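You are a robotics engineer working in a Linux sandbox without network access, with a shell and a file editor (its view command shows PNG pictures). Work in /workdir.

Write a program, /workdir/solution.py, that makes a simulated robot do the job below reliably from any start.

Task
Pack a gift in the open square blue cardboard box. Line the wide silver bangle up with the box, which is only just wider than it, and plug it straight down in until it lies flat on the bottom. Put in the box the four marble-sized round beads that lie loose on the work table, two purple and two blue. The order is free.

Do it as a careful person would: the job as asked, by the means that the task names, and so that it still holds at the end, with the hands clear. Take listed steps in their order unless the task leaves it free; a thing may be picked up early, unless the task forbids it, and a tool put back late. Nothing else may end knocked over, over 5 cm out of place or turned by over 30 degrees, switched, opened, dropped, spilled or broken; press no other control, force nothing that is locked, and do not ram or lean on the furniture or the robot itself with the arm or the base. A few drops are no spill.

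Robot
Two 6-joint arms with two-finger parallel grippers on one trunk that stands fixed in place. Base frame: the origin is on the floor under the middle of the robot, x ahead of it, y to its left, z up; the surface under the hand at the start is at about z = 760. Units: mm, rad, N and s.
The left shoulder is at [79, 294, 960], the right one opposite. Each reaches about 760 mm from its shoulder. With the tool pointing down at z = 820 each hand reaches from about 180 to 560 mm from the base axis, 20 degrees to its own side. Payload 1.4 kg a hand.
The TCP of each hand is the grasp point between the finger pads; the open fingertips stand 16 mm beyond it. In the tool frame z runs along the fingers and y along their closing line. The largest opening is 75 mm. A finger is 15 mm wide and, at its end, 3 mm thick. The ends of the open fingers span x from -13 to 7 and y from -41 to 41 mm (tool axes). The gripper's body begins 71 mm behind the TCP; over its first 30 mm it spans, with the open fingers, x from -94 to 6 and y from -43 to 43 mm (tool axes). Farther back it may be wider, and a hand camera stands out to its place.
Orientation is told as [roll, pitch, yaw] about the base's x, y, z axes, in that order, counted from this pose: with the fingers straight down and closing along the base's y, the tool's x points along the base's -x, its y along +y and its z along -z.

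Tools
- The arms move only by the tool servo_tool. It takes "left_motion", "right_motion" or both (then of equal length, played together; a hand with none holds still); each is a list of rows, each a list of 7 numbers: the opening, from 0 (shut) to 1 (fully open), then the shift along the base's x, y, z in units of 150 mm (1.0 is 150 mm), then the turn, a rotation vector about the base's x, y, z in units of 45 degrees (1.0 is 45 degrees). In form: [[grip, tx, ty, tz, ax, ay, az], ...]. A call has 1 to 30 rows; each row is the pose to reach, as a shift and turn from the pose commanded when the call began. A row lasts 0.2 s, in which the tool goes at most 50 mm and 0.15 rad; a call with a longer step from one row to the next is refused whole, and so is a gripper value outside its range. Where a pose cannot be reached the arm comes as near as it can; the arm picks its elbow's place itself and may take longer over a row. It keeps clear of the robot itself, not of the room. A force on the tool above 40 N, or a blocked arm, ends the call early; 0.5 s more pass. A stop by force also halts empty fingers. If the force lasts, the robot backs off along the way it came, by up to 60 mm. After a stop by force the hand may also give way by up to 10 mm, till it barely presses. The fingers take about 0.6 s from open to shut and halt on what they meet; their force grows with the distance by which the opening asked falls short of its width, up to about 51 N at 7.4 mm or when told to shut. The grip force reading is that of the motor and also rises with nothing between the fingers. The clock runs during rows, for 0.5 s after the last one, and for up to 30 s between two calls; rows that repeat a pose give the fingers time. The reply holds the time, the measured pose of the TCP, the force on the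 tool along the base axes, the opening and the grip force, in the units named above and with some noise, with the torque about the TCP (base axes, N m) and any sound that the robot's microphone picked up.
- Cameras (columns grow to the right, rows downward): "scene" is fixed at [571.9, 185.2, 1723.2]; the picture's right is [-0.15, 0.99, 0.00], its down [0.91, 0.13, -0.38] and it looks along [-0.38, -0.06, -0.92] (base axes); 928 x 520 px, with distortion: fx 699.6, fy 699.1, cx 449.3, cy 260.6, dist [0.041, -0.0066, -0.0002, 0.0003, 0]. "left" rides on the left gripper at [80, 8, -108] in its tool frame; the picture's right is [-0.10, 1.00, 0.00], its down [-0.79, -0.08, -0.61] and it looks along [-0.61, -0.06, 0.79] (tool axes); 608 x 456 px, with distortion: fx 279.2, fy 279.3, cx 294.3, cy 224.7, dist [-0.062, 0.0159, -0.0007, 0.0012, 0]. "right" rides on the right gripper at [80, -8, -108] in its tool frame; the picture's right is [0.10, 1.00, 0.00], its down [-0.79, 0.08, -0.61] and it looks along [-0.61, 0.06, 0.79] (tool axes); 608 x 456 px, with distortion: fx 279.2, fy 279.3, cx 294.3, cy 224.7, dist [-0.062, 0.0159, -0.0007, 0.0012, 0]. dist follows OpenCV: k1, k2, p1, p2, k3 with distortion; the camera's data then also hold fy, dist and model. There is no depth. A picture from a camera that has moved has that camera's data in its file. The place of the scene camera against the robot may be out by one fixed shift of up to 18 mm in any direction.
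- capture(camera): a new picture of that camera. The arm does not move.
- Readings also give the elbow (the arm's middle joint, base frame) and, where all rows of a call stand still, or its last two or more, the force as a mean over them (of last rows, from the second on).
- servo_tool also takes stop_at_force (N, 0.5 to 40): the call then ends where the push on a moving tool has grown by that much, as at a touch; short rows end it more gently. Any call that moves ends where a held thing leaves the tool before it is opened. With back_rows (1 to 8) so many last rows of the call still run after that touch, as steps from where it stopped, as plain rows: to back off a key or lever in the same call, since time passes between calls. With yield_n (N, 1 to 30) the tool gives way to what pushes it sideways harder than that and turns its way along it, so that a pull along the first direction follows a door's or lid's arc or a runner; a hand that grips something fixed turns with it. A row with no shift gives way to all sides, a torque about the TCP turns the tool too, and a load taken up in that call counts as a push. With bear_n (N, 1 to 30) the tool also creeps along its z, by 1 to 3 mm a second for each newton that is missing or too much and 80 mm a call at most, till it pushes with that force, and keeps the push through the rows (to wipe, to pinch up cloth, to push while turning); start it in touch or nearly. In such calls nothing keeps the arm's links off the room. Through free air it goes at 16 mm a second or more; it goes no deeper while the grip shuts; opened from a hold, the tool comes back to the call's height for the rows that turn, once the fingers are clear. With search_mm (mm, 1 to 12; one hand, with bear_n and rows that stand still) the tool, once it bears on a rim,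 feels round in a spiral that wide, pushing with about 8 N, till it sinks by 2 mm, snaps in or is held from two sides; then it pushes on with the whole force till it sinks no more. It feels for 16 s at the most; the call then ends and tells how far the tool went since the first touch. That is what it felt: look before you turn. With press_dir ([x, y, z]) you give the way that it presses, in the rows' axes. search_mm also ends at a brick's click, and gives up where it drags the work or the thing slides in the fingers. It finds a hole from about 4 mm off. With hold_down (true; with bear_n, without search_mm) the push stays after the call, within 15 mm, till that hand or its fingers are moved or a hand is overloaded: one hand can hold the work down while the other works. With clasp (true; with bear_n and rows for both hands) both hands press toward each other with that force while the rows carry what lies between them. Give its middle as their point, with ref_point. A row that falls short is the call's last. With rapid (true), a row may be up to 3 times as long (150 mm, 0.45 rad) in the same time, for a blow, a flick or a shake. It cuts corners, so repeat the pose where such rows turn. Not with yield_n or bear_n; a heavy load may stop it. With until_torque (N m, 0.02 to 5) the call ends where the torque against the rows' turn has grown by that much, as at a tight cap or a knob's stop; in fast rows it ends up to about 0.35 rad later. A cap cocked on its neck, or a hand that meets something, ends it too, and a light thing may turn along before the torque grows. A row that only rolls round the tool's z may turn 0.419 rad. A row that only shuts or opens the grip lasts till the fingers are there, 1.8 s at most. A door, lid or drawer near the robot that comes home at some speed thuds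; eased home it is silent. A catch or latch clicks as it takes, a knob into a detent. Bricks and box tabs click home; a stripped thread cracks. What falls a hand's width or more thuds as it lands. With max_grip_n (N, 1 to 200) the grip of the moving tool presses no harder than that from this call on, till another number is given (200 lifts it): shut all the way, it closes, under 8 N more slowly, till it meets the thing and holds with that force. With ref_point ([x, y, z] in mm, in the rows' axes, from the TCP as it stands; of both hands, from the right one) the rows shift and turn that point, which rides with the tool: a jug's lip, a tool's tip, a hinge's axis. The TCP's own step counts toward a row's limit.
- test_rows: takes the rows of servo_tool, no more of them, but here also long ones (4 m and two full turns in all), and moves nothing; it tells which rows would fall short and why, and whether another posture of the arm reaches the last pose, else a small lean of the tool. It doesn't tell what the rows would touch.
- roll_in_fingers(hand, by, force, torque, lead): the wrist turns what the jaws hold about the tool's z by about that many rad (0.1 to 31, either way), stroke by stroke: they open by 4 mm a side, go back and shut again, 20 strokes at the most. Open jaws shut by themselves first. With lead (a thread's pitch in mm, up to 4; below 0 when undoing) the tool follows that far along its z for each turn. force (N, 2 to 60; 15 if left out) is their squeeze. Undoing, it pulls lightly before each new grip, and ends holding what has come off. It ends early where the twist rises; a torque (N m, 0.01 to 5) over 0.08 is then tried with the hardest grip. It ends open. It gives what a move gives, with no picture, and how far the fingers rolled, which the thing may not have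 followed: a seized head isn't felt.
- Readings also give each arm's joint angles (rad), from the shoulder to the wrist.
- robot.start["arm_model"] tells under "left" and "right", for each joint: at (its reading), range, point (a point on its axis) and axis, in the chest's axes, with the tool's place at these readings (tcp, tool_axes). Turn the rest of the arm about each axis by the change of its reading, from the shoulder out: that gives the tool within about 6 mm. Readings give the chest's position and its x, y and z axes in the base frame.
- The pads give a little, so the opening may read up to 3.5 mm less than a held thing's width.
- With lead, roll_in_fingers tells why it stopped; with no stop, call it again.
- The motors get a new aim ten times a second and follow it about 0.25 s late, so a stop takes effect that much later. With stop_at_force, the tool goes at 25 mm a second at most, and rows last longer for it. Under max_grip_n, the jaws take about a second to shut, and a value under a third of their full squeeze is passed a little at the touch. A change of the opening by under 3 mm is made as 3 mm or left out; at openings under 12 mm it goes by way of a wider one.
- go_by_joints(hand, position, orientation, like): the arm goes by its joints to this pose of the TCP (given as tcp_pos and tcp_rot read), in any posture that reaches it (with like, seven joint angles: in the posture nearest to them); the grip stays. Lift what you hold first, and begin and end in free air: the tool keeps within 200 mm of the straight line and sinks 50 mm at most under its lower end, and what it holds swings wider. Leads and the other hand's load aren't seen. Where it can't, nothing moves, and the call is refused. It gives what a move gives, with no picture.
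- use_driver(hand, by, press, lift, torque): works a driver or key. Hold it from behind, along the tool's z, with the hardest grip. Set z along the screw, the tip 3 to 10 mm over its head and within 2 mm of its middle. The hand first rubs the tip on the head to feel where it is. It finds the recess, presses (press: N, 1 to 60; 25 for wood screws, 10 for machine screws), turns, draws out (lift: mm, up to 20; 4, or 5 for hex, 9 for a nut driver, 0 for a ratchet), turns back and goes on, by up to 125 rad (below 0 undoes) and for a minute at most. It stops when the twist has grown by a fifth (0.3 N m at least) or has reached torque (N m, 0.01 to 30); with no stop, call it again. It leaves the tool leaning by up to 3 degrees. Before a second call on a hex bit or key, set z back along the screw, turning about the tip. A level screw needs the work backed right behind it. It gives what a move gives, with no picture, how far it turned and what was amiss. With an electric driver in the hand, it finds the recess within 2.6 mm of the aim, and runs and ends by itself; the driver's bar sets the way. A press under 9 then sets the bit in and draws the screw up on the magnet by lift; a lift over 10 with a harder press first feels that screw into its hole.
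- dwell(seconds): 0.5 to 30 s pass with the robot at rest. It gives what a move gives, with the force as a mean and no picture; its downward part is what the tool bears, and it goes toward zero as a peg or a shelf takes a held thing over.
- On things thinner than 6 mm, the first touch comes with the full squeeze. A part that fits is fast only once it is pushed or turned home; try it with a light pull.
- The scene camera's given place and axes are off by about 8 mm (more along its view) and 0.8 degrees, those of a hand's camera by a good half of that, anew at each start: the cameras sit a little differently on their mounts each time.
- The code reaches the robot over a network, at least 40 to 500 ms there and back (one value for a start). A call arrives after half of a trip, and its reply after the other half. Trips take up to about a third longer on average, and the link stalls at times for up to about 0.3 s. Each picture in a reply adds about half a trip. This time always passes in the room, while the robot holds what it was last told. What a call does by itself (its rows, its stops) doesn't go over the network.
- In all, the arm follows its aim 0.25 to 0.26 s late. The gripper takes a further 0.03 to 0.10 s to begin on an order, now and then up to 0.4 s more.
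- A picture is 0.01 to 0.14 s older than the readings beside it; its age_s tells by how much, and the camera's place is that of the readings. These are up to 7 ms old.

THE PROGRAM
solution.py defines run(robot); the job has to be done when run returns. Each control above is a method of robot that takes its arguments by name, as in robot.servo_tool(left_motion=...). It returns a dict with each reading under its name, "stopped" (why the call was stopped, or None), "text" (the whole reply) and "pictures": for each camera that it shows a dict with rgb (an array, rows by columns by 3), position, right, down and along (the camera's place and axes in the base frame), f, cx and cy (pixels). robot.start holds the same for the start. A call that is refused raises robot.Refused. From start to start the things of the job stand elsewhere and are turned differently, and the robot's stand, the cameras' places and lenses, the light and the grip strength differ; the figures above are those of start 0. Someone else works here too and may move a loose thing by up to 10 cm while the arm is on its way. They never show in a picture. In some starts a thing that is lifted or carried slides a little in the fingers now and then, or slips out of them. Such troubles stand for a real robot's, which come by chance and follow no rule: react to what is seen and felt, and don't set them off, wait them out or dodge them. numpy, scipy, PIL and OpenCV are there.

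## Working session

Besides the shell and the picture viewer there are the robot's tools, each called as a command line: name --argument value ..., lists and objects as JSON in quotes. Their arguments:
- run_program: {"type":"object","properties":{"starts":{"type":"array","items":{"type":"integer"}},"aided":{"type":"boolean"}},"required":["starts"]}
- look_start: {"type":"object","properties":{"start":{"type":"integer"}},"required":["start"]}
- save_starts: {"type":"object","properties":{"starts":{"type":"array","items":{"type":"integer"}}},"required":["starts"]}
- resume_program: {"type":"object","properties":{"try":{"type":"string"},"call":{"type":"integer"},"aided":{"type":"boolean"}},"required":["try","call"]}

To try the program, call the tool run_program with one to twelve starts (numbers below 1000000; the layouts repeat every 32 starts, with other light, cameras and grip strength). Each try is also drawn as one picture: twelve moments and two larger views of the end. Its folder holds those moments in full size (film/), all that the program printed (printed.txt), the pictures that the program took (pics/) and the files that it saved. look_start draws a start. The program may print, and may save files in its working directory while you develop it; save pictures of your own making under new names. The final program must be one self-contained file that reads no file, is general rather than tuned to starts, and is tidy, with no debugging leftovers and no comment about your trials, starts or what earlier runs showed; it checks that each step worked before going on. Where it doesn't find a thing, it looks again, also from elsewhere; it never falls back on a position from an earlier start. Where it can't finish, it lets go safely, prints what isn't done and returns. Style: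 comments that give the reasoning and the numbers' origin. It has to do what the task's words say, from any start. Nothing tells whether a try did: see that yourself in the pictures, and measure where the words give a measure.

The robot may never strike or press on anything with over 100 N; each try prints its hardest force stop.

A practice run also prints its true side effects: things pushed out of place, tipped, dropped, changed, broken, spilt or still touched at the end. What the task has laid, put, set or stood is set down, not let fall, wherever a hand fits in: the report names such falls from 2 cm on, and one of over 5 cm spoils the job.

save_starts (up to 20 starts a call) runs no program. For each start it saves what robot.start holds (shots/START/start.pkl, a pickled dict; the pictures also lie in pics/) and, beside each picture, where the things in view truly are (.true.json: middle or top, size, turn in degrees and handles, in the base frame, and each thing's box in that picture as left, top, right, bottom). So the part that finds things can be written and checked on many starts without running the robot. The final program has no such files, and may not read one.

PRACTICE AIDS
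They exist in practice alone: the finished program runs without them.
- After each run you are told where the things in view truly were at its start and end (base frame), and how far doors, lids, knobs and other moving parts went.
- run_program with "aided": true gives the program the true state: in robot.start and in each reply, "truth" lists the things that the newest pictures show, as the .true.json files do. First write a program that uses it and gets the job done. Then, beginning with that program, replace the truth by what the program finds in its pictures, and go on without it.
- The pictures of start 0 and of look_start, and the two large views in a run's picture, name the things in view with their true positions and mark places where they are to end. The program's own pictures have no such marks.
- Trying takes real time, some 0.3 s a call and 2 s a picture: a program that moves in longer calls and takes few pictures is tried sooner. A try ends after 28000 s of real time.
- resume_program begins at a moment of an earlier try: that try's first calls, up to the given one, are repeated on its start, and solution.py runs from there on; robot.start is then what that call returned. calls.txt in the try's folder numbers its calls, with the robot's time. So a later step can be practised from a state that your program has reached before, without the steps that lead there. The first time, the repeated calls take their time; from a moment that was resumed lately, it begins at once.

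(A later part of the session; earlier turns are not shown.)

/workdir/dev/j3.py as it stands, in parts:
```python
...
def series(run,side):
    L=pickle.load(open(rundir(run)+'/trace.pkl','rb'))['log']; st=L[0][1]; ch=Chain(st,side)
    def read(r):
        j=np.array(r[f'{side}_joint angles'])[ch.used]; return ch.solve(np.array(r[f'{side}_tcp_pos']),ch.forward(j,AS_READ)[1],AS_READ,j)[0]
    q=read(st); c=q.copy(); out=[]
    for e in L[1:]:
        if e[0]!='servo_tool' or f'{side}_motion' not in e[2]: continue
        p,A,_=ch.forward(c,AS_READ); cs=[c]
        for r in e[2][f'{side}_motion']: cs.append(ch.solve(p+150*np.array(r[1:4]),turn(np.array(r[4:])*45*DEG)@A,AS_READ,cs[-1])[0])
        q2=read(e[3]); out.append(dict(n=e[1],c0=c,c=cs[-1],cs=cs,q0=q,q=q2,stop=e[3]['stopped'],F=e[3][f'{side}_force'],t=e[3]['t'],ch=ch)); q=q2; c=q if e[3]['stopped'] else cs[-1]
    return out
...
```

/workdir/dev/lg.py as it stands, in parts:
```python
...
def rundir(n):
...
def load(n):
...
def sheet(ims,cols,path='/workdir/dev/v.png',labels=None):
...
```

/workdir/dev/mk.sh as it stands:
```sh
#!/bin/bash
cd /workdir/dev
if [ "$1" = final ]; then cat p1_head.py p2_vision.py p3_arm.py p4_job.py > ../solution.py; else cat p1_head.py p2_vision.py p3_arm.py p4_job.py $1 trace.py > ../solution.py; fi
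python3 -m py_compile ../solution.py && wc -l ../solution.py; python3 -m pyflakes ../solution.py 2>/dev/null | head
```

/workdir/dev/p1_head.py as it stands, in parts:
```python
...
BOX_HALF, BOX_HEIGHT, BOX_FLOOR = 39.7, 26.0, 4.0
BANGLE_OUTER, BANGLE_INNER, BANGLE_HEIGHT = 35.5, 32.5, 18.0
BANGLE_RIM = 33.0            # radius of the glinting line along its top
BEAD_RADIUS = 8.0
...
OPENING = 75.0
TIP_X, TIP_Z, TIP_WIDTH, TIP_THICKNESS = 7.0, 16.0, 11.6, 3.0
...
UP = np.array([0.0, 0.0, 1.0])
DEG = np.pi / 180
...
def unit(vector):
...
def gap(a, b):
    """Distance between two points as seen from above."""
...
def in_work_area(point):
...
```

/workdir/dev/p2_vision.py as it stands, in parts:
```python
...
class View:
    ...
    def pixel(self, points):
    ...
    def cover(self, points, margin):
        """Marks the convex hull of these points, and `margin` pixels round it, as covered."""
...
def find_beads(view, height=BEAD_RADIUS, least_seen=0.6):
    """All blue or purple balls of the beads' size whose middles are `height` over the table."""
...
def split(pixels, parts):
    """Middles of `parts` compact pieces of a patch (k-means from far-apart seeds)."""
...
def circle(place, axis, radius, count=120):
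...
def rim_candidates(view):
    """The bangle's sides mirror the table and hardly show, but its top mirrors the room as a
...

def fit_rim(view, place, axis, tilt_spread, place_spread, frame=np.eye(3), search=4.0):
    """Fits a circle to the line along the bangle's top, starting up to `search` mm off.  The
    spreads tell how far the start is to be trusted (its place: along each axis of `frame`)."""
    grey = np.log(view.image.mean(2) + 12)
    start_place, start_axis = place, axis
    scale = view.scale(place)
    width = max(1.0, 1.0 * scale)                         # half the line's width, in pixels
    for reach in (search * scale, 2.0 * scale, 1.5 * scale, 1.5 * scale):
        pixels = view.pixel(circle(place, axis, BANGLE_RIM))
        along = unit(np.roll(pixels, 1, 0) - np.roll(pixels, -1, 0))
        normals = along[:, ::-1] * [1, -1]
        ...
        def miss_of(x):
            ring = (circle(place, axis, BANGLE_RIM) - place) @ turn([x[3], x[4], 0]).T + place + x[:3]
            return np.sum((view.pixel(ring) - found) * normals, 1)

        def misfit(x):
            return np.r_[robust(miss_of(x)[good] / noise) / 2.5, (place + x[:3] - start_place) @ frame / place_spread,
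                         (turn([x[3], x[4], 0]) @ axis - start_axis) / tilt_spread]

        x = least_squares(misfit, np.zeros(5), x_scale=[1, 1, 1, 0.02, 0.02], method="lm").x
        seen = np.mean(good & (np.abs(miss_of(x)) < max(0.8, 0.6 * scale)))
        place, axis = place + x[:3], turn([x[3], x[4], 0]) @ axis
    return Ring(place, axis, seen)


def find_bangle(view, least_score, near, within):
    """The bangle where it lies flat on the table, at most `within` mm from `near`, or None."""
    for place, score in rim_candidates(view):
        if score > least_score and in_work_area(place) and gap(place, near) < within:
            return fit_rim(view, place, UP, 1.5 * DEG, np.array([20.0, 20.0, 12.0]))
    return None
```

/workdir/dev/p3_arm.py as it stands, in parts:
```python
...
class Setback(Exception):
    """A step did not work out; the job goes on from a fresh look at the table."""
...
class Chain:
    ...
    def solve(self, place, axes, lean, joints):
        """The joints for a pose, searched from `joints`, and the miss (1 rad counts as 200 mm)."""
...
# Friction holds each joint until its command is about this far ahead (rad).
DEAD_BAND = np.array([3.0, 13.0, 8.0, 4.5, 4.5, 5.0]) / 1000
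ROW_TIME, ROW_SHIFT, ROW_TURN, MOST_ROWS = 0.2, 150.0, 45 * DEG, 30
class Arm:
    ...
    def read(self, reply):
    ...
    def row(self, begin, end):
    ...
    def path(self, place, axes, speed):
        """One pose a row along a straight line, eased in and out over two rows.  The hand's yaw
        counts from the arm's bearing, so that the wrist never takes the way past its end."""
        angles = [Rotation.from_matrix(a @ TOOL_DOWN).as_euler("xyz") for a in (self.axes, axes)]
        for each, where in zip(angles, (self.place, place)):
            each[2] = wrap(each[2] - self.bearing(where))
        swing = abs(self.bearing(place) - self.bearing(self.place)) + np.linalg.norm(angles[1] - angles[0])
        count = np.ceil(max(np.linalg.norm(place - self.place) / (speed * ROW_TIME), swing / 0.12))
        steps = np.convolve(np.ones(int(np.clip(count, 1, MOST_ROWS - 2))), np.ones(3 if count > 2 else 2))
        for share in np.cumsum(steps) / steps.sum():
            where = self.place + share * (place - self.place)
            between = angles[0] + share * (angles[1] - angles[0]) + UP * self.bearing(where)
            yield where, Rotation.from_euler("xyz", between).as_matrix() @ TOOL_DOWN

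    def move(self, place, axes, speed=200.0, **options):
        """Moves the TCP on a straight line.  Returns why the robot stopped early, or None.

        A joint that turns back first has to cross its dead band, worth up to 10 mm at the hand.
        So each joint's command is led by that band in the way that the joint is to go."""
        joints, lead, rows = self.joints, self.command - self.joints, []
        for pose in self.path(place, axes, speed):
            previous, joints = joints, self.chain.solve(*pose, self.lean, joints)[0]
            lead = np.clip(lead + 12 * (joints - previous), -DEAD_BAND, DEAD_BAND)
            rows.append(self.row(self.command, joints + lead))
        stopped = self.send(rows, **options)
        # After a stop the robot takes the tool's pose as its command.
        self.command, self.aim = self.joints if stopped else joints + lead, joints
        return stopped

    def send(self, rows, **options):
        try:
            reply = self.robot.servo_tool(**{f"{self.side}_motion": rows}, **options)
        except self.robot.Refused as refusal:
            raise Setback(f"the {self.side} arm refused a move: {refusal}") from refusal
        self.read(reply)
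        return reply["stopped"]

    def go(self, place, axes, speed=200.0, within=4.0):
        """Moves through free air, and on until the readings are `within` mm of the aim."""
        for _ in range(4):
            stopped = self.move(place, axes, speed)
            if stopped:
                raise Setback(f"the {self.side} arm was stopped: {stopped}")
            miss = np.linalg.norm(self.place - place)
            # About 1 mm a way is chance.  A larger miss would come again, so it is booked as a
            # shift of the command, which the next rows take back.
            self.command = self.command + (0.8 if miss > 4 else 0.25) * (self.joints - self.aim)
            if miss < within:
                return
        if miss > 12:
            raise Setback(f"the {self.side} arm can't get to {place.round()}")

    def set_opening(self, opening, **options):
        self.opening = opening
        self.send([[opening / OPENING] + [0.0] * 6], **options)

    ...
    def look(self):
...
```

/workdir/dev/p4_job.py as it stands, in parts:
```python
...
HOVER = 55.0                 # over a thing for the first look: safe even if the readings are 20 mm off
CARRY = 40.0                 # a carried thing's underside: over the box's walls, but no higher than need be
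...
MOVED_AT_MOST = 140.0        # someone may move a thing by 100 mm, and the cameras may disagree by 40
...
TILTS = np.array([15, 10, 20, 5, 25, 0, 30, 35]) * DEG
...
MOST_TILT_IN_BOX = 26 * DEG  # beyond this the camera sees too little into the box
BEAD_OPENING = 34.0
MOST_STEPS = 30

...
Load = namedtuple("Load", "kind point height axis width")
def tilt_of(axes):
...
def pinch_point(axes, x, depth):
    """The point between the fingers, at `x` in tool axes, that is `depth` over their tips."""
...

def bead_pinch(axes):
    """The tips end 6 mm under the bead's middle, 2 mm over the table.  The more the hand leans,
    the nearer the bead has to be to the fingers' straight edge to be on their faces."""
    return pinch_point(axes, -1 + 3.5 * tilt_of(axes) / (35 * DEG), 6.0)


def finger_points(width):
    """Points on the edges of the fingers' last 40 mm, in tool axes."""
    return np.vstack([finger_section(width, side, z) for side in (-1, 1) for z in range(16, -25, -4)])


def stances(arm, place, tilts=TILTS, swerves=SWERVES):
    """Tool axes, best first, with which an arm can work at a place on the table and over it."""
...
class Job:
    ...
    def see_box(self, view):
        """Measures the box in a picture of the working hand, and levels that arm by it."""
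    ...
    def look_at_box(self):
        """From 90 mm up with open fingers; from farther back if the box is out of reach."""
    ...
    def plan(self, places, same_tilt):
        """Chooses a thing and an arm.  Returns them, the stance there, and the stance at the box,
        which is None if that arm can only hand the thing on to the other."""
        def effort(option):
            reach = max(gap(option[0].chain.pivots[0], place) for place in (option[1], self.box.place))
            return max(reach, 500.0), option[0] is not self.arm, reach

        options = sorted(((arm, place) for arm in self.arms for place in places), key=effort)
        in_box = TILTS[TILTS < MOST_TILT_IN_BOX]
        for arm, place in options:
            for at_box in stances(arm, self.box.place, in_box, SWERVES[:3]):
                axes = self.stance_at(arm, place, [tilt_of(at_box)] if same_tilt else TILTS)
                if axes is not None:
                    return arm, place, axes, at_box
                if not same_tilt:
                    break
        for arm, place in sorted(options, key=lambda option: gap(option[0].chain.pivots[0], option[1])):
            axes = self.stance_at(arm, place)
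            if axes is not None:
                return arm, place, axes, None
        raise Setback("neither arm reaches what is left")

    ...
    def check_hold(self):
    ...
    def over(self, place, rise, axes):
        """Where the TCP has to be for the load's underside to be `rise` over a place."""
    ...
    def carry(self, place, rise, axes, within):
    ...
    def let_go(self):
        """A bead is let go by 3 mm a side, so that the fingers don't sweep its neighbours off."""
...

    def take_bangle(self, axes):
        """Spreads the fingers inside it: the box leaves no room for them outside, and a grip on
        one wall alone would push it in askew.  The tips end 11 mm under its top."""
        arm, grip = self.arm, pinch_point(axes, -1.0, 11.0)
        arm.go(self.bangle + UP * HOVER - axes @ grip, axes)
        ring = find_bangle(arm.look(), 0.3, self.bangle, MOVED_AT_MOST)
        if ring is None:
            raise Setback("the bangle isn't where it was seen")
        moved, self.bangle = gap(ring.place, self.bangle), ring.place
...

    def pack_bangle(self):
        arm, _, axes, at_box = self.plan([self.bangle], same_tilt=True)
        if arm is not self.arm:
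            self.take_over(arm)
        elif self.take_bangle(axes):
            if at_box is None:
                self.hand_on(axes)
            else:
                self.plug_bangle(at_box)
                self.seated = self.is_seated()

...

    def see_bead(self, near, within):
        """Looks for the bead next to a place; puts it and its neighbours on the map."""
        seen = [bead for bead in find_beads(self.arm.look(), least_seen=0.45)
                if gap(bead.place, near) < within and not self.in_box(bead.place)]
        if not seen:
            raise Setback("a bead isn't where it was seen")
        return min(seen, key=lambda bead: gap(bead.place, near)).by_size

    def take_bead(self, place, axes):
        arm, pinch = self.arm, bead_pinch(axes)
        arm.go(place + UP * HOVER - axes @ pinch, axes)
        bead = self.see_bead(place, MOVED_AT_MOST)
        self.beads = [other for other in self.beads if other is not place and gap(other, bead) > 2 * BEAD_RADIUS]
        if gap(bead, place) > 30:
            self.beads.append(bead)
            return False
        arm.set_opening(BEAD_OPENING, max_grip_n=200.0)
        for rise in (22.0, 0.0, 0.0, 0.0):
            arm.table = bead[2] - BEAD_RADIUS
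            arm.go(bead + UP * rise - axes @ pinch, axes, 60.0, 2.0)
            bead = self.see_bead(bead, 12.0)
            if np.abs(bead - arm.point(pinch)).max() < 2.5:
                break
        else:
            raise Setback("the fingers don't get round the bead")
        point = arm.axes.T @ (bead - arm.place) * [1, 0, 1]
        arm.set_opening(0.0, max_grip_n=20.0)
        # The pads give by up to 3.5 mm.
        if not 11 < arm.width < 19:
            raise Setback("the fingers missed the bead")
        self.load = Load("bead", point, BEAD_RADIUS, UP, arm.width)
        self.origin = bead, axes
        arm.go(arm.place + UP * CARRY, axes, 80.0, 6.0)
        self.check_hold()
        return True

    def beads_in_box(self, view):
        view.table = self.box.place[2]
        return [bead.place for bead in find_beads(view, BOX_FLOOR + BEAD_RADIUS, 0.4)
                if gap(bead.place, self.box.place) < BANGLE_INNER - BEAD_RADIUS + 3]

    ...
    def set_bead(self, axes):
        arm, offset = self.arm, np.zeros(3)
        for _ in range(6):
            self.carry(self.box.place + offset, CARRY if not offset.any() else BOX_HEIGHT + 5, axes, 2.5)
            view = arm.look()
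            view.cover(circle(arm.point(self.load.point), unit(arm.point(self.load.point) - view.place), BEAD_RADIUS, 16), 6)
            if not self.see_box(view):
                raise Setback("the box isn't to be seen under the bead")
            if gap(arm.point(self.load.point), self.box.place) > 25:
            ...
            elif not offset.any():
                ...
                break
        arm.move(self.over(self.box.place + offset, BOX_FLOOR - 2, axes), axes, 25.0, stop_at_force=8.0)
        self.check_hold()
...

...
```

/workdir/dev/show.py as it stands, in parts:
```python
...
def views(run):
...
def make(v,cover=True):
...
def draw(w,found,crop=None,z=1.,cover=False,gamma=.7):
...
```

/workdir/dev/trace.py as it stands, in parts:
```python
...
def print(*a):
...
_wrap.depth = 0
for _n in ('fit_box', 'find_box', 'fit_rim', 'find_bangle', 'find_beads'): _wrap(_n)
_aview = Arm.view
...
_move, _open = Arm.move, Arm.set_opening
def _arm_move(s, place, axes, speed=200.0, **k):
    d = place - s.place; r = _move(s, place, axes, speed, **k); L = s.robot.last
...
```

```bash
cd /workdir/dev; cat > t12.py <<'EOF'
from show import *
np.set_printoptions(precision=1,suppress=True,linewidth=220)
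V,L=views(sys.argv[1])
for n in map(int,sys.argv[2:]):
    w=make(V[n]); print(n,[(p[:2],round(s,2)) for p,s in rim_candidates(w)])
EOF
python3 t12.py 10 13 16 27 33 46 48
python3 - <<'EOF'
s=open('p3_arm.py').read()
a=s.index("        joints, lead, rows = self.joints"); b=s.index("    def send(")
s=s[:a]+'''        joints, lead, commands = self.joints, self.command - self.joints, [self.command]
        for pose in self.path(place, axes, speed):
            previous, joints = joints, self.chain.solve(*pose, self.lean, joints)[0]
            lead = np.clip(lead + 12 * (joints - previous), -DEAD_BAND, DEAD_BAND)
            step = self.row(commands[-1], joints + lead)
            # A row may go 50 mm and 0.15 rad at most.
            parts = 1 + int(max(np.linalg.norm(step[1:4]) * ROW_SHIFT / 47, np.linalg.norm(step[4:]) * ROW_TURN / 0.14))
            commands += list(np.linspace(commands[-1], joints + lead, parts + 1)[1:])
        self.aim = joints
        for first in range(1, len(commands), MOST_ROWS):
            stopped = self.follow(commands[first:first + MOST_ROWS], **options)
            if stopped:
                return stopped
        return None

    def follow(self, commands, **options):
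        stopped = self.send([self.row(self.command, command) for command in commands], **options)
        # After a stop the robot takes the tool's pose as its command.
        self.command = self.joints if stopped else commands[-1]
        return stopped

'''+s[b:]
s=s.replace("int(np.clip(count, 1, MOST_ROWS - 2))","max(int(count), 1)")
s=s.replace("def move(self, place, axes, speed=200.0,","def move(self, place, axes, speed,")
s=s.replace("def go(self, place, axes, speed=200.0, within=4.0):","def go(self, place, axes, speed=180.0, within=5.0):")
s=s.replace('''    def set_opening(''','''    def touch_down(self, place, axes):
        """Goes down through `place` until the fingertips rest on the table, and notes its height.

        Friction blurs the force reading, but the arm is soft (about 1 N a mm), so falling short
        of the aim is a sure and gentle sign of a touch."""
        for beyond in (8.0, 16.0, 24.0):
            self.move(place - UP * beyond, axes, 40.0)
            if self.place[2] > place[2] - beyond + 4.5:
                self.follow([self.joints])
                self.table = self.point(np.array([TIP_X, 0.0, TIP_Z]))[2]
                return
        raise Setback(f"the {self.side} hand doesn't meet the table")

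    def set_opening(''')
s=s.replace("DEAD_BAND = np.array([3.0, 13.0, 8.0, 4.5, 4.5, 5.0])","DEAD_BAND = np.array([2.5, 11.0, 6.5, 4.5, 3.0, 3.5])")
open('p3_arm.py','w').write(s)

s=open('p2_vision.py').read()
s=s.replace("place_spread, frame=np.eye(3), search=4.0):","place_spread, search=4.0):")
s=s.replace('''spreads tell how far the start is to be trusted (its place: along each axis of `frame`)."""''','''spreads tell how far the start is to be trusted (for its place: along x, y and z)."""''')
s=s.replace("(place + x[:3] - start_place) @ frame / place_spread,","(place + x[:3] - start_place) / place_spread,")
open('p2_vision.py','w').write(s)

s=open('p4_job.py').read()
a=s.index("def bead_pinch"); b=s.index("def finger_points")
s=s[:a]+'''def bead_pinch(axes):
    """Where a bead's middle is to be when the tips rest on the table."""
    return pinch_point(axes, 0.0, BEAD_RADIUS)


def bangle_pinch(axes, depth):
    """Where the middle of the bangle's top is to be, so that both edges of each finger's back
    meet its wall.  That follows from the fingers' shape: x = -3.6 upright, +0.5 at 25 degrees."""
    return pinch_point(axes, -3.6 + 4.1 * tilt_of(axes) / (25 * DEG), depth)


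'''+s[b:]
s=s.replace("""        in_box = TILTS[TILTS < MOST_TILT_IN_BOX]
""","""        in_box = TILTS[TILTS < MOST_TILT_IN_BOX]
        if same_tilt:
            in_box = np.sort(in_box)
""")
a=s.index("    def take_bangle"); b=s.index("    def pack_bangle")
s=s[:a]+'''    def see_bangle(self, near, within, least_score):
        ring = find_bangle(self.arm.look(), least_score, near, within)
        if ring is None:
            raise Setback("the bangle isn't where it was seen")
        return ring.place

    def bangle_at_tips(self, near):
        """With the tips on the table the bangle's height is known, so one picture places it."""
        start = np.r_[near[:2], self.arm.table + BANGLE_HEIGHT]
        ring = fit_rim(self.arm.look(), start, UP, 0.7 * DEG, np.array([6.0, 6.0, 0.2]), 6.0)
        if ring is None:
            raise Setback("the bangle isn't round the fingers")
        return ring.place

    def spread(self):
        """Grips the bangle from inside, which leaves the gripping faces about 50 mm apart."""
        self.arm.set_opening(OPENING, max_grip_n=200.0)
        if not 43 < self.arm.width < 58:
            self.arm.set_opening(INSIDE_OPENING)
            raise Setback("the fingers didn't catch the bangle")

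    def take_bangle(self, axes):
        """Takes it from inside: the box leaves no room for fingers outside it, and a grip on one
        wall alone would push it in askew."""
        arm, pinch = self.arm, bangle_pinch(axes, BANGLE_HEIGHT)
        arm.go(self.bangle + UP * HOVER - axes @ pinch, axes)
        before, self.bangle = self.bangle, self.see_bangle(self.bangle, MOVED_AT_MOST, 0.3)
        if gap(before, self.bangle) > 30:
            return False
        arm.table = self.bangle[2] - BANGLE_HEIGHT
        arm.go(self.bangle + UP * 30 - axes @ pinch, axes, 60.0)
        top = self.see_bangle(self.bangle, 12.0, 0.18)
        arm.set_opening(INSIDE_OPENING)
        for _ in range(3):
            arm.move(top + UP * 8 - axes @ pinch, axes, 60.0)
            arm.touch_down(top - axes @ pinch, axes)
            top = self.bangle_at_tips(top)
            if abs((top - arm.point(pinch)) @ arm.axes[:, 0]) < 2.5 and gap(top, arm.point(pinch)) < 5:
                break
        self.spread()
        top = self.bangle_at_tips(top - arm.axes[:, 1] * ((top - arm.place) @ arm.axes[:, 1]))
        self.load = self.gripped = Load("bangle", arm.axes.T @ (top - arm.place), BANGLE_HEIGHT, arm.axes.T @ UP, arm.width)
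        self.origin = top, axes
        arm.go(arm.place + UP * CARRY, axes, 60.0)
        self.check_hold()
        return True

    def bangle_over_box(self):
        """From one picture: the held bangle's top, in the box's axes.  How far off the bangle is
        along the line of sight shows poorly, so any shift since the grip counts as a downward slide."""
        arm, view = self.arm, self.arm.look()
        ring = fit_rim(view, arm.point(self.gripped.point), arm.axes @ self.gripped.axis, 2 * DEG, np.array([0.3, 0.3, 3.0]))
        if ring is not None:
            self.load = self.load._replace(point=arm.axes.T @ (ring.place - arm.place), axis=arm.axes.T @ ring.axis)
        top = circle(arm.point(self.load.point), arm.axes @ self.load.axis, BANGLE_RIM, 24)
        bottom = top - arm.axes @ self.load.axis * BANGLE_HEIGHT
        for i in range(24):
            view.cover(np.array([top[i], top[i - 1], bottom[i], bottom[i - 1]]), 5)
        if not self.see_box(view):
            raise Setback("the box isn't to be seen under the bangle")
        return (arm.point(self.load.point) - self.box.place) @ self.box.axes

    def line_up(self, axes):
        """Brings the bangle to within about 1 mm of the box's middle, just over its rim.  Each
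        correction also goes down a little, so that no joint has to turn back for the plunge."""
        for _ in range(3):
            self.carry(self.box.place, CARRY, axes, 5.0)
            for over_rim in (9.0, 6.0, 4.0, 2.5, None):
                top = self.bangle_over_box()
                miss, height = np.linalg.norm(top[:2]), top[2] - BANGLE_HEIGHT - BOX_HEIGHT
                if height < 7 and miss < (1.0 if over_rim else 1.6):
                    return height
                if over_rim is None or miss > 10:
                    break
                self.arm.go(self.over(self.box.place, BOX_HEIGHT + over_rim, axes), axes, 30.0, np.inf)
                self.check_hold()
        raise Setback("the bangle can't be lined up with the box")

    def plug_bangle(self, axes):
        """It goes in freely up to its belly, 9 mm; from there it has to be pushed.  A push while
        it is still on the rim would tip the box, so the first 5 mm are checked by eye."""
        arm = self.arm
        for _ in range(3):
            height = self.line_up(axes)
            arm.move(arm.place - UP * (height + 6), arm.axes, 20.0)
            self.check_hold()
            top = self.bangle_over_box()
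            if top[2] < BOX_HEIGHT + BANGLE_HEIGHT - 3 and np.linalg.norm(top[:2]) < 2.5:
                break
        else:
            raise Setback("the bangle doesn't find the box's mouth")
        self.push_home(axes, 24.0)

    def push_home(self, axes, force):
        """The aim lies 35 mm beyond the floor, as the soft arm needs that to build up the force."""
        self.arm.move(self.over(self.box.place, BOX_FLOOR - 35, axes), axes, 25.0, stop_at_force=force)
        self.bangle = None
        self.let_go()

    def is_seated(self):
        view = self.look_at_box()
        ring = fit_rim(view, self.box.place + UP * (BOX_FLOOR + BANGLE_HEIGHT), UP, 2 * DEG, np.array([0.3, 0.3, 5.0]))
        return ring is not None

'''+s[b:]
a=s.index("    def see_bead"); b=s.index("    def beads_in_box")
s=s[:a]+'''    def see_bead(self, near, within):
        seen = [bead.place for bead in find_beads(self.arm.look(), least_seen=0.3)
                if gap(bead.place, near) < within and not self.in_box(bead.place)]
        if not seen:
            raise Setback("a bead isn't where it was seen")
        return min(seen, key=lambda place: gap(place, near))

    def take_bead(self, place, axes):
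        arm, pinch = self.arm, bead_pinch(axes)
        arm.set_opening(BEAD_OPENING, max_grip_n=200.0)
        arm.go(place + UP * HOVER - axes @ pinch, axes)
        bead = self.see_bead(place, MOVED_AT_MOST)
        self.beads = [other for other in self.beads if other is not place and gap(other, bead) > 2 * BEAD_RADIUS]
        if gap(bead, place) > 30:
            self.beads.append(bead)
            return False
        arm.go(bead + UP * 24 - axes @ pinch, axes, 60.0)
        bead = self.see_bead(bead, 12.0)
        for _ in range(4):
            arm.move(bead + UP * 8 - axes @ pinch, axes, 60.0)
            arm.touch_down(bead - axes @ pinch, axes)
            bead = self.see_bead(bead, 25.0)
            if gap(bead, arm.point(pinch)) < 3.0:
                break
        else:
            raise Setback("the fingers don't get round the bead")
        point = arm.axes.T @ (bead - arm.place) * [1, 0, 1]
        arm.set_opening(0.0, max_grip_n=20.0)
        # The pads give by up to 3.5 mm.
        if not 11 < arm.width < 19:
            raise Setback("the fingers missed the bead")
        self.load = Load("bead", point, BEAD_RADIUS, UP, arm.width)
        self.origin = bead, axes
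        arm.go(arm.place + UP * CARRY, axes, 80.0, 6.0)
        self.check_hold()
        return True

'''+s[b:]
s=s.replace("BEAD_OPENING = 34.0\n","BEAD_OPENING, INSIDE_OPENING = 34.0, 26.0\n")
s=s.replace("self.over(self.box.place + offset, BOX_FLOOR - 2, axes), axes, 25.0, stop_at_force=8.0)","self.over(self.box.place + offset, BOX_FLOOR, axes), axes, 25.0, stop_at_force=12.0)")
s=s.replace("BOX_HEIGHT + 5, axes, 2.5)","BOX_HEIGHT + 5, axes, 5.0)")
open('p4_job.py','w').write(s)
s=open('trace.py').read()
s=s.replace("def _arm_move(s, place, axes, speed=200.0, **k):","def _arm_move(s, place, axes, speed, **k):")
open('trace.py','w').write(s)
EOF
./mk.sh
```

```text
13 [(array([434., 154.]), 0.62), (array([603., 115.]), 0.21), (array([570.,  52.]), 0.19)]
16 [(array([424., 160.]), 0.48), (array([708., 335.]), 0.23), (array([ 635., -126.]), 0.19)]
27 [(array([435., 153.]), 0.63), (array([596., 105.]), 0.22), (array([698., 339.]), 0.19)]
33 [(array([424., 160.]), 0.5), (array([702., 331.]), 0.23), (array([ 636., -133.]), 0.19)]
46 [(array([432., 156.]), 0.5), (array([709., 337.]), 0.22), (array([ 625., -120.]), 0.21)]
48 [(array([434., 154.]), 0.42), (array([462.,  -2.]), 0.21), (array([627.,  64.]), 0.2)]
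1333 ../solution.py
```

```bash
cd /workdir/dev; cat > t13.py <<'EOF'
from show import *
V,L=views(sys.argv[1]); ims=[]
for n in map(int,sys.argv[2:]):
    w=make(V[n]); p,s=next(rim_candidates(w)); c=w.pixel(p).astype(int)
    ims.append(draw(w,[('Ring',(p,UP))],(c[0]-100,max(c[1]-90,0),c[0]+100,max(c[1]-90,0)+170),3.))
sheet(ims,3,labels=sys.argv[2:])
EOF
python3 t13.py 10 13 16 46
```

```text
(no output)
```

View /workdir/dev/v.png

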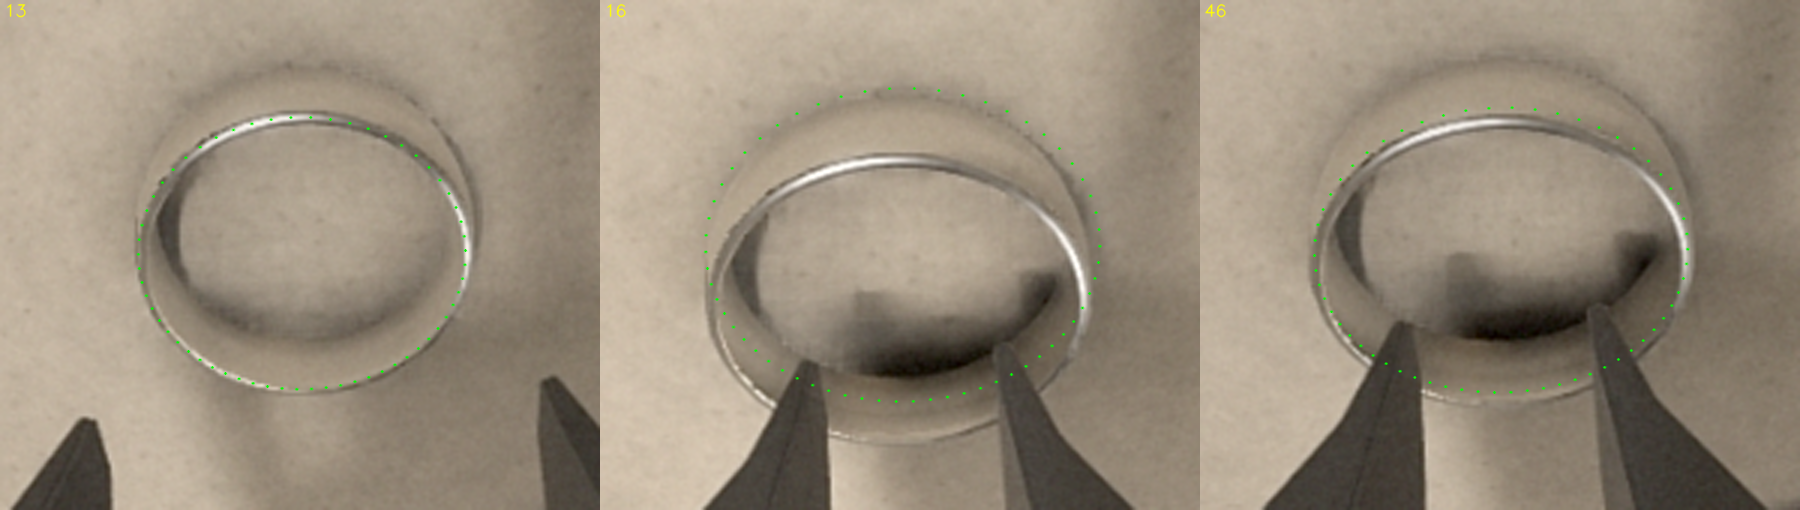

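```bash
cd /workdir/dev; python3 - <<'EOF'
s=open('p2_vision.py').read()
s=s.replace("""        seen = np.mean(good & (np.abs(miss_of(x)) < max(0.8, 0.6 * scale)))
""","""        close = good & (np.abs(miss_of(x)) < max(0.8, 0.6 * scale))
        seen = np.mean(close * np.minimum(np.sqrt(line.max(1)) / 0.12, 1.0))      # faint stretches count less
""")
a=s.index("def find_bangle")
s=s[:a]+'''def best_rim(view, starts, tilt_spread, place_spread):
    rings = [fit_rim(view, place, UP, tilt_spread, np.array(place_spread)) for place in starts]
    return max((ring for ring in rings if ring), key=lambda ring: ring.seen, default=None)


def find_bangle(view, least_score, near, within):
    """The bangle where it lies flat on the table, at most `within` mm from `near`, or None.
    The shadow along its foot is a circle too, and seems nearer: so fits also start beyond."""
    for place, score in rim_candidates(view):
        if score > least_score and in_work_area(place) and gap(place, near) < within:
            away = unit((place - view.place) * [1, 1, 0])
            return best_rim(view, [place + away * step for step in (0, 6, 12, 18)], 1.5 * DEG, (20.0, 20.0, 12.0))
    return None

'''
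open('p2_vision.py','w').write(s)
s=open('p4_job.py').read()
s=s.replace("top = self.see_bangle(self.bangle, 12.0, 0.18)","top = self.see_bangle(self.bangle, 25.0, 0.25)")
s=s.replace("""        ring = fit_rim(self.arm.look(), start, UP, 0.7 * DEG, np.array([6.0, 6.0, 0.2]), 6.0)
""","""        starts = [start + step * unit(self.arm.axes[:, 0] * [1, 1, 0]) for step in (0, -5, 5)]
        ring = best_rim(self.arm.look(), starts, 0.7 * DEG, (6.0, 6.0, 0.2))
""")
open('p4_job.py','w').write(s)
s=open('trace.py').read()
s=s.replace("'fit_rim', 'find_bangle'","'fit_rim', 'best_rim', 'find_bangle'")
open('trace.py','w').write(s)
EOF
cat > t12.py <<'EOF'
from show import *
np.set_printoptions(precision=1,suppress=True,linewidth=220)
V,L=views(sys.argv[1])
for n in map(int,sys.argv[2:]):
    w=make(V[n]); p,s=next(rim_candidates(w)); away=unit((p-w.place)*[1,1,0]); o=f'{n} {p[:2]} {s:.2f}'
    for st in (0,6,12,18):
        r=fit_rim(w,p+away*st,UP,1.5*DEG,np.array([20,20,12.])); o+=f' | {r.place} {r.seen:.2f}' if r else ' | None'
    print(o)
EOF
python3 t12.py 10 13 16 33 46 48; ./mk.sh
```

```text
13 [434. 154.] 0.62 | [435.5 154.2 775.6] 0.64 | [435.7 154.1 775.4] 0.64 | [437.5 153.8 774.1] 0.72 | [440.5 152.  771.8] 0.51
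16 [424. 160.] 0.48 | [433.8 154.7 756.9] 0.42 | [436.3 153.7 773.2] 0.44 | [436.2 153.8 773.3] 0.44 | [436.3 153.7 773.3] 0.43
33 [424. 160.] 0.50 | [423.9 159.1 780.1] 0.44 | [434.9 154.4 773.1] 0.53 | [434.5 154.4 773.5] 0.50 | [434.9 154.4 773.3] 0.50
46 [432. 156.] 0.50 | [435.7 154.9 773.8] 0.49 | [435.4 154.9 774.2] 0.46 | [435.6 154.9 773.9] 0.48 | [459.4 141.5 755.3] 0.14
48 [434. 154.] 0.42 | [435.8 155.2 774.5] 0.32 | [435.5 155.2 774.6] 0.33 | [440.9 147.3 771.7] 0.08 | None
1342 ../solution.py
```

run_program --starts '[0,1]' --aided true

```text
start 0: the program ran to its end; ended at 1206 s after 1172 calls; force stops 0; side effects: none; picture: runs/011_start0/film.png
truly, at the start (base frame, mm): silver bangle middle [436.0, 153.0, 769.0], turned 56.0 degrees; gift box middle [299.0, 93.0, 773.0], turned -158.0 degrees; large amethyst bead middle [273.0, -19.0, 768.0], turned 113.0 degrees; large amethyst bead middle [311.0, 436.0, 768.0], turned -63.0 degrees; large lapis bead middle [455.0, -203.0, 768.0], turned 22.0 degrees; large lapis bead middle [425.0, -38.0, 768.0], turned -152.0 degrees; chain-nose pliers middle [580.0, 147.0, 764.0], turned -90.0 degrees; chain-nose pliers handle middle [616.0, 155.0, 764.0], turned to -0.0 degrees (shut 17.0, open 0.0); peacock pendant middle [588.0, 47.0, 766.0], turned -90.0 degrees; round pendant blank middle [566.0, -32.0, 761.0], turned -90.0 degrees; flat-nose pliers middle [607.0, 373.0, 764.0], turned -18.0 degrees; stone bead link middle [609.0, 63.0, 764.0], turned 90.0 degrees; wire-wrapped silk bead middle [633.0, 84.0, 765.0], turned -128.0 degrees; stone bead link middle [609.0, 32.0, 764.0], turned -90.0 degrees; stone bead link middle [653.0, 100.0, 764.0], turned 45.0 degrees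; flat-nose pliers handle middle [610.0, 408.0, 764.0], turned to -0.0 degrees (shut 17.0, open 0.0)
truly, at the end (base frame, mm): silver bangle middle [437.0, 151.0, 786.0], turned 56.0 degrees; gift box middle [437.0, 151.0, 773.0], turned -139.0 degrees; large amethyst bead middle [273.0, -19.0, 768.0], turned 113.0 degrees; large amethyst bead middle [311.0, 436.0, 768.0], turned -63.0 degrees; large lapis bead middle [455.0, -203.0, 768.0], turned 22.0 degrees; large lapis bead middle [425.0, -38.0, 768.0], turned -152.0 degrees; leather polishing block middle [570.0, -480.0, 772.0], turned -20.0 degrees; copper disc middle [565.0, 635.0, 761.0], turned -90.0 degrees; steel bench block middle [590.0, 570.0, 769.0], turned -84.0 degrees; flat-nose pliers middle [607.0, 373.0, 764.0], turned -18.0 degrees; flat-nose pliers handle middle [610.0, 408.0, 764.0], turned to -0.0 degrees (shut 17.0, open 0.0); copper disc middle [605.0, 650.0, 761.0], turned -90.0 degrees; howlite bead middle [560.0, -305.0, 764.0], turned 4.0 degrees; measuring jug middle [620.0, -680.0, 832.0], turned 155.0 degrees; copper disc middle [632.0, 623.0, 761.0], turned -90.0 degrees
truly, parts that move: chain-nose pliers handle turns from 17 (shut) to 0 (open) degrees: -0 at the start, -0 to -0 on the way, -0 at the end; flat-nose pliers handle turns from 17 (shut) to 0 (open) degrees: -0 at the start, -0 to -0 on the way, -0 at the end; round-nose pliers handle turns from 17 (shut) to 0 (open) degrees: -0 at the start, -0 to -0 on the way, -0 at the end; caliper slide slides from 0 (shut) to 100 (open) mm: 22 at the start, 22 to 22 on the way, 22 at the end
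the bangle doesn't find the box's mouth
the bangle isn't where it was seen
False 0

start 1: the program ran to its end; ended at 492 s after 423 calls; force stops 0; side effects: none; picture: runs/011_start1/film.png
truly, at the start (base frame, mm): silver bangle middle [380.0, 260.0, 769.0], turned 3.0 degrees; gift box middle [414.0, 48.0, 773.0], turned -94.0 degrees; large amethyst bead middle [313.0, -301.0, 768.0], turned 20.0 degrees; large amethyst bead middle [266.0, 387.0, 768.0], turned 56.0 degrees; large lapis bead middle [296.0, -238.0, 768.0], turned -101.0 degrees; large lapis bead middle [287.0, -132.0, 768.0], turned -18.0 degrees; round pendant blank middle [566.0, -82.0, 761.0], turned -90.0 degrees; peacock pendant middle [588.0, -3.0, 766.0], turned -90.0 degrees; chain-nose pliers middle [580.0, 97.0, 764.0], turned -90.0 degrees; round-nose pliers handle middle [589.0, -265.0, 764.0], turned to -0.0 degrees (shut 17.0, open 0.0); stone bead link middle [609.0, -18.0, 764.0], turned -90.0 degrees; wire-wrapped silk bead middle [626.0, -44.0, 765.0], turned -91.0 degrees; stone bead link middle [609.0, 13.0, 764.0], turned 90.0 degrees; stone bead link middle [639.0, -68.0, 764.0], turned 174.0 degrees; round-nose pliers middle [613.0, -292.0, 764.0], turned 28.0 degrees; howlite bead middle [560.0, -355.0, 764.0], turned 4.0 degrees
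truly, at the end (base frame, mm): silver bangle middle [397.0, 54.0, 791.0], turned -28.0 degrees; gift box middle [398.0, 55.0, 773.0], turned -99.0 degrees; large amethyst bead middle [313.0, -301.0, 768.0], turned 20.0 degrees; large amethyst bead middle [266.0, 387.0, 768.0], turned 56.0 degrees; large lapis bead middle [296.0, -238.0, 768.0], turned -101.0 degrees; large lapis bead middle [287.0, -132.0, 768.0], turned -18.0 degrees; leather polishing block middle [570.0, -530.0, 772.0], turned -20.0 degrees; howlite bead middle [560.0, -355.0, 764.0], turned 4.0 degrees; flat-nose pliers middle [607.0, 323.0, 764.0], turned -18.0 degrees
truly, parts that move: round-nose pliers handle turns from 17 (shut) to 0 (open) degrees: -0 at the start, -0 to -0 on the way, -0 at the end; chain-nose pliers handle turns from 17 (shut) to 0 (open) degrees: -0 at the start, -0 to -0 on the way, -0 at the end; flat-nose pliers handle turns from 17 (shut) to 0 (open) degrees: -0 at the start, -0 to -0 on the way, -0 at the end; caliper slide slides from 0 (shut) to 100 (open) mm: 22 at the start, 22 to 22 on the way, 22 at the end
the bangle doesn't find the box's mouth
the left hand doesn't see the box
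the left hand doesn't see the box
the left hand doesn't see the box
the left hand doesn't see the box
the left hand doesn't see the box
the left hand doesn't see the box
the left hand doesn't see the box
the left hand doesn't see the box
the left hand doesn't see the box
the left hand doesn't see the box
the left hand doesn't see the box
the left hand doesn't see the box
the left hand doesn't see the box
the left hand doesn't see the box
False 0
```

```bash
cd /workdir/dev; cat > tt.py <<'EOF'
"""tt.py run lo hi [words]: compact trace with truth"""
import sys,pickle,re,numpy as np
from lg import rundir
d=rundir(sys.argv[1]); lo,hi=int(sys.argv[2]),int(sys.argv[3]); words=(sys.argv[4] if len(sys.argv)>4 else 'bangle,gift').split(',')
T={e[1]:e[3].get('truth') or [] for e in pickle.load(open(d+'/trace.pkl','rb'))['log'][1:] if e[0]=='capture'}
n=0; out=[]
for l in open(d+'/trace.txt'):
    l=l.rstrip(); m=re.match(r'\[(\d+)\]',l)
    if m: n=int(m.group(1))
    if not lo<=n<=hi or 'test every' in l: continue
    l=re.sub(r' \(\d\.\ds\)','',l); l=re.sub(r'(?<=\d)\. ',' ',l); l=re.sub(r'(?<=\d)\.\]',']',l); l=re.sub(r' +',' ',l).replace('[ ','[').replace(' ]',']')
    l=re.sub(r'stopped in row \d+ \(\w+ hand\): ','STOP ',l)
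    if 'capture' in l: l=l.replace('capture ','')+' TRUE '+' '.join('%s(%d,%d,%d/%d)'%(t['name'].split()[-1][:3],*t['centre'],t.get('tilt',0)) for t in T.get(n,[]) if any(w in t['name'] for w in words) and 'centre' in t)
    if ' to [' in l: l=re.sub(r' d \[.*?\] err',' err',l); l=re.sub(r'(err \[.*?\]) \[.*?\]',r'\1',l)
    if l.startswith(' ') and out: out[-1]+=' |'+re.sub(r'(fit_|find_|best_)\w+ ','',l)
    else: out.append(l)
print('\n'.join(o[:300] for o in out))
EOF
python3 tt.py 11_0 10 75
```

```text
[10] left TRUE ban(436,153,769/0) box(299,93,773/0) | Box [297.4 94.9 759] yaw 24.5 lean [0.1 0.1] 0.98
[12] t=21 l to [427.1 157.5 821.3] rpy [0 0 -21.2] err [1.7 -0.2 2] F [-5.5, 1.8, 1.6] w 75.0
[13] left TRUE ban(436,153,769/0) box(299,93,773/0) | Ring [437.2 155.6 774.5] lean [-0.3 1.4] 0.73
[14] t=23 l to [433.9 156.9 802.5] rpy [0 0 -21.2] err [3 0.2 2.8] F [-2.8, 0.8, 0.9] w 75.0
[15] left TRUE ban(436,153,769/0) box(299,93,773/0) | Ring [433.9 155.2 778.7] lean [-0.2 -0.6] 0.72
[16] t=25 l opening 26 -> 26.2 force 0.1 moved [-0.6 0.5 -1.1] F [-3.3, 1.3, 0.9]
[17] t=27 l to [430.6 156.5 784.7] rpy [0 0 -21.2] err [-1.6 1.8 -0.1] F [0.0, -0.2, 2.7] w 26.2
[18] t=28 l to [430.6 156.5 768.7] rpy [0 0 -21.2] err [0.5 0.7 7.1] F [-4.5, 1.5, 3.4] w 26.2
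[20] left TRUE ban(436,153,769/0) box(299,93,773/0) | Ring [432.9 155.3 778.6] lean [0.1 -0.4] 0.43
[21] t=36 l opening 75 -> 43.9 force 0.1 moved [-0.9 -2.5 0] F [-1.2, 0.4, 1.9]
[22] left TRUE ban(436,153,769/0) box(299,93,773/0) | Ring [433 155.4 778.7] lean [-0.3 -0] 0.33
[23] t=38 l to [430.4 156.4 816.7] rpy [0 0 -21.2] err [-2.5 1.4 -6] F [-0.2, 0.7, -2.2] w 43.9
[24] t=39 l to [430.4 156.4 816.7] rpy [0 0 -21.2] err [-0.2 -0.2 -0.2] F [4.2, -0.3, -2.9] w 44.1
[25] t=42 l to [295.4 96.9 815.1] rpy [0 0 -40.8] err [0.3 0.1 1.6] F [4.0, -1.8, -2.4] w 44.1
[26] left TRUE ban(301,92,808/1) box(299,93,773/0) | Ring [297.8 95.4 818.6] lean [-0.7 -0.5] 0.43 | Box [296 95.9 760.9] yaw 24.2 lean [0 -0.5] 0.96
[27] t=43 l to [293.9 97 812] rpy [0 0 -40.8] err [-0.7 0.9 1.3] F [-0.9, 1.9, 0.3] w 44.1
[28] left TRUE ban(299,93,805/1) box(299,93,773/0) | Ring [295.3 96.3 815.1] lean [-0.6 0.1] 0.43 | Box [295.9 95.5 760.8] yaw 24.1 lean [0.1 -0] 0.95
[29] t=45 l to [293.9 97 809] rpy [0 0 -40.8] err [-0.6 -0 1.3] F [-2.1, 1.4, -0.2] w 44.1
[30] left TRUE ban(299,92,802/1) box(299,93,773/0) | Ring [295.5 95.4 812.1] lean [-0.8 -0.1] 0.44 | Box [295.9 95.6 760.9] yaw 24.1 lean [0.3 -0.1] 0.96
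[31] t=46 l to [293.9 97 807.2] rpy [0 0 -40.8] err [-1.2 1.6 1.6] F [-2.4, 2.7, -0.2] w 44.1
[32] left TRUE ban(298,93,800/2) box(299,93,773/0) | Ring [294.9 97 810.6] lean [-0.5 -0.1] 0.45 | Box [296.3 96.3 761.2] yaw 24.2 lean [0 0.2] 0.96
[33] t=48 l to [294.2 98 805.9] rpy [0 0 -40.8] err [0.6 0.1 0.2] F [-6.5, 2.7, 0.7] w 44.1
[34] left TRUE ban(300,92,797/2) box(299,93,773/0) | Ring [296.9 96.5 808] lean [-0.5 -0.2] 0.47 | Box [297 96.5 761.1] yaw 24.4 lean [0.1 -0] 0.95
[35] t=50 l to [294.8 98.1 797.2] rpy [0.1 -0.1 -40.7] err [-0.3 0.5 3.2] F [0.0, -0.5, 2.5] w 44.1
[36] left TRUE ban(299,93,792/2) box(299,93,773/0) | Ring [296.6 97 802.2] lean [-0.4 -0.3] 0.44 | Box [297.2 96.7 760.5] yaw 24.3 lean [-0.2 0.3] 0.95
[37] t=51 l to [294.9 98.5 816.7] rpy [0 0 -40.8] err [0.4 0.1 0.9] F [-0.4, 0.2, -3.3] w 44.1
[38] left TRUE ban(300,92,808/2) box(300,93,789/0) | Ring [297.4 97 819.4] lean [-0.2 -0.3] 0.42 | None | Box [297.9 96.8 777.6] yaw 24.3 lean [-0.2 0.1] 0.78
[39] t=53 l to [295.3 98.6 813.8] rpy [0.1 0.6 -40.8] err [0.4 -0 0.2] F [1.1, -1.9, -0.5] w 44.1
[40] left TRUE ban(301,92,805/2) box(301,93,786/0) | Ring [297.8 97 815.8] lean [-0.1 -0.3] 0.43 | Box [297.5 98.5 774.4] yaw 24.4 lean [-0.1 0.5] 0.77
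[41] t=54 l to [295.3 100.4 830.6] rpy [0 0 -40.8] err [-2.2 2.1 -1.6] F [1.3, -2.0, -3.8] w 44.1
[42] left TRUE ban(298,96,820/1) box(298,97,801/1) | Ring [295.2 100.9 830.8] lean [-0.1 -0.5] 0.39 | Box [295.7 100.8 789] yaw 24.5 lean [0 -0.1] 0.86
[43] t=56 l to [293.1 102.5 825.2] rpy [0.2 0.5 -40.5] err [0.1 -0.6 0] F [-3.0, 2.3, 1.3] w 44.1
[44] left TRUE ban(299,96,817/1) box(299,96,798/1) | Ring [295.3 100.3 827.1] lean [-0.5 -0.3] 0.41 | Box [296 100 785.3] yaw 24.4 lean [-0.2 0.2] 0.79
## the bangle doesn't find the box's mouth
[45] t=57 l to [293.2 101.9 835.3] rpy [0.4 0.4 -40.7] err [0.1 0.2 -0.3] F [0.6, -0.7, -3.3] w 44.1
[46] t=60 l to [430.5 156.2 841.5] rpy [0 0 -21.2] err [-0 -1.1 -1] F [-6.6, 2.1, -1.2] w 44.3
[47] t=64 l to [430.5 156.2 781.5] rpy [0 0 -21.2] err [1 -1.7 12.6] F [0.4, -1.3, 5.6] w 44.3
[48] t=65 l opening 28 -> 28.3 force 0.1 moved [-1.1 0.2 -9] F [0.0, 0.1, 1.2]
[49] t=67 l to [430.4 154.7 848.3] rpy [0.1 -0.3 -21.3] err [-0 0.4 0.7] F [-0.3, -0.7, -2.8] w 28.3
[50] t=70 l to [240 515 950] rpy [0 0 50] err [0 -1 1.6] F [-3.1, -6.0, -2.8] w 28.3
[51] scene TRUE ban(437,151,786/1) box(437,151,773/0) | Box [434.2 144.2 751.9] yaw 41.9 lean [0.2 0.3] 0.67 | None | Bead [275.6 -23.7 768] [276.8 -22.9 771.8] 0.90 | Bead [308.8 424.2 768] [306.7 426.1 760.1] 0.81 | Bead [425.1 -41.6 768] [422.1 -46.3 748.2] 0.96 | Bead [456.2 -203.6 768] [453.4 -
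[53] t=73 l to [343.1 582.7 910] rpy [0 0 45] err [-0 -0.6 1] F [-6.0, -5.5, -3.3] w 28.3
[54] left TRUE ban(437,151,786/1) box(437,151,773/0) | None
[56] t=76 l to [446.6 403.4 910] rpy [0 0 15] err [1 1.1 2.3] F [1.2, 0.4, 0.3] w 28.3
[57] left TRUE ban(437,151,786/1) box(437,151,773/0) | None
[59] t=79 l to [446.6 196.4 910] rpy [0 0 -15] err [-0.9 0.2 1.1] F [-8.7, 2.8, -1.5] w 28.3
[60] left TRUE ban(437,151,786/1) box(437,151,773/0) | None
[62] t=82 l to [343.1 17 910] rpy [0 0 -45] err [-0.2 -0.2 0.2] F [-2.5, 2.8, -1.6] w 28.3
[63] left TRUE ban(437,151,786/1) box(437,151,773/0) | Ring [427.2 158.4 799.4] lean [-1 -0.8] 0.67
[65] t=84 l opening 75 -> 74.8 force 0.1 moved [-0.3 -0.7 0.2] F [-2.5, 2.0, -0.1]
[66] t=87 l to [434.2 144.2 841.9] rpy [-0 -15 -22.6] err [0.5 -0.8 1.1] F [1.5, -1.1, -0.7] w 74.8
[67] left TRUE ban(437,151,786/1) box(437,151,773/0) | None | Box [435.2 153.2 758.6] yaw 44.1 lean [0.3 -0.6] 0.88
[69] t=89 l to [425.2 167.6 859] rpy [0 0 -19.9] err [-0.5 -0.9 0.5] F [-4.8, 1.2, -0.8] w 74.8
[70] left TRUE ban(437,151,786/1) box(437,151,773/0) | None
## the bangle isn't where it was seen
[71] t=93 l to [240 515 950] rpy [0 0 50] err [-0.5 -0.8 -0.2] F [-4.3, -4.8, -2.2] w 74.8
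[72] scene TRUE ban(437,151,786/1) box(437,151,773/0) | Box [434.3 144.3 752.1] yaw 41.9 lean [0.2 0.3] 0.64 | None | Bead [275.7 -23.7 768] [278.5 -21.7 777.2] 0.90 | Bead [308.8 424.2 768] [305.6 427 756.6] 0.81 | Bead [425.1 -41.7 768] [422.1 -46.3 748.4] 0.96 | Bead [456.3 -203.6 768] [454.3 -21
[74] t=96 l to [343.1 582.7 910] rpy [0 0 45] err [0.4 0.2 0.7] F [-6.5, -5.2, -2.4] w 74.8
[75] left TRUE ban(437,151,786/1) box(437,151,773/0) | None
```

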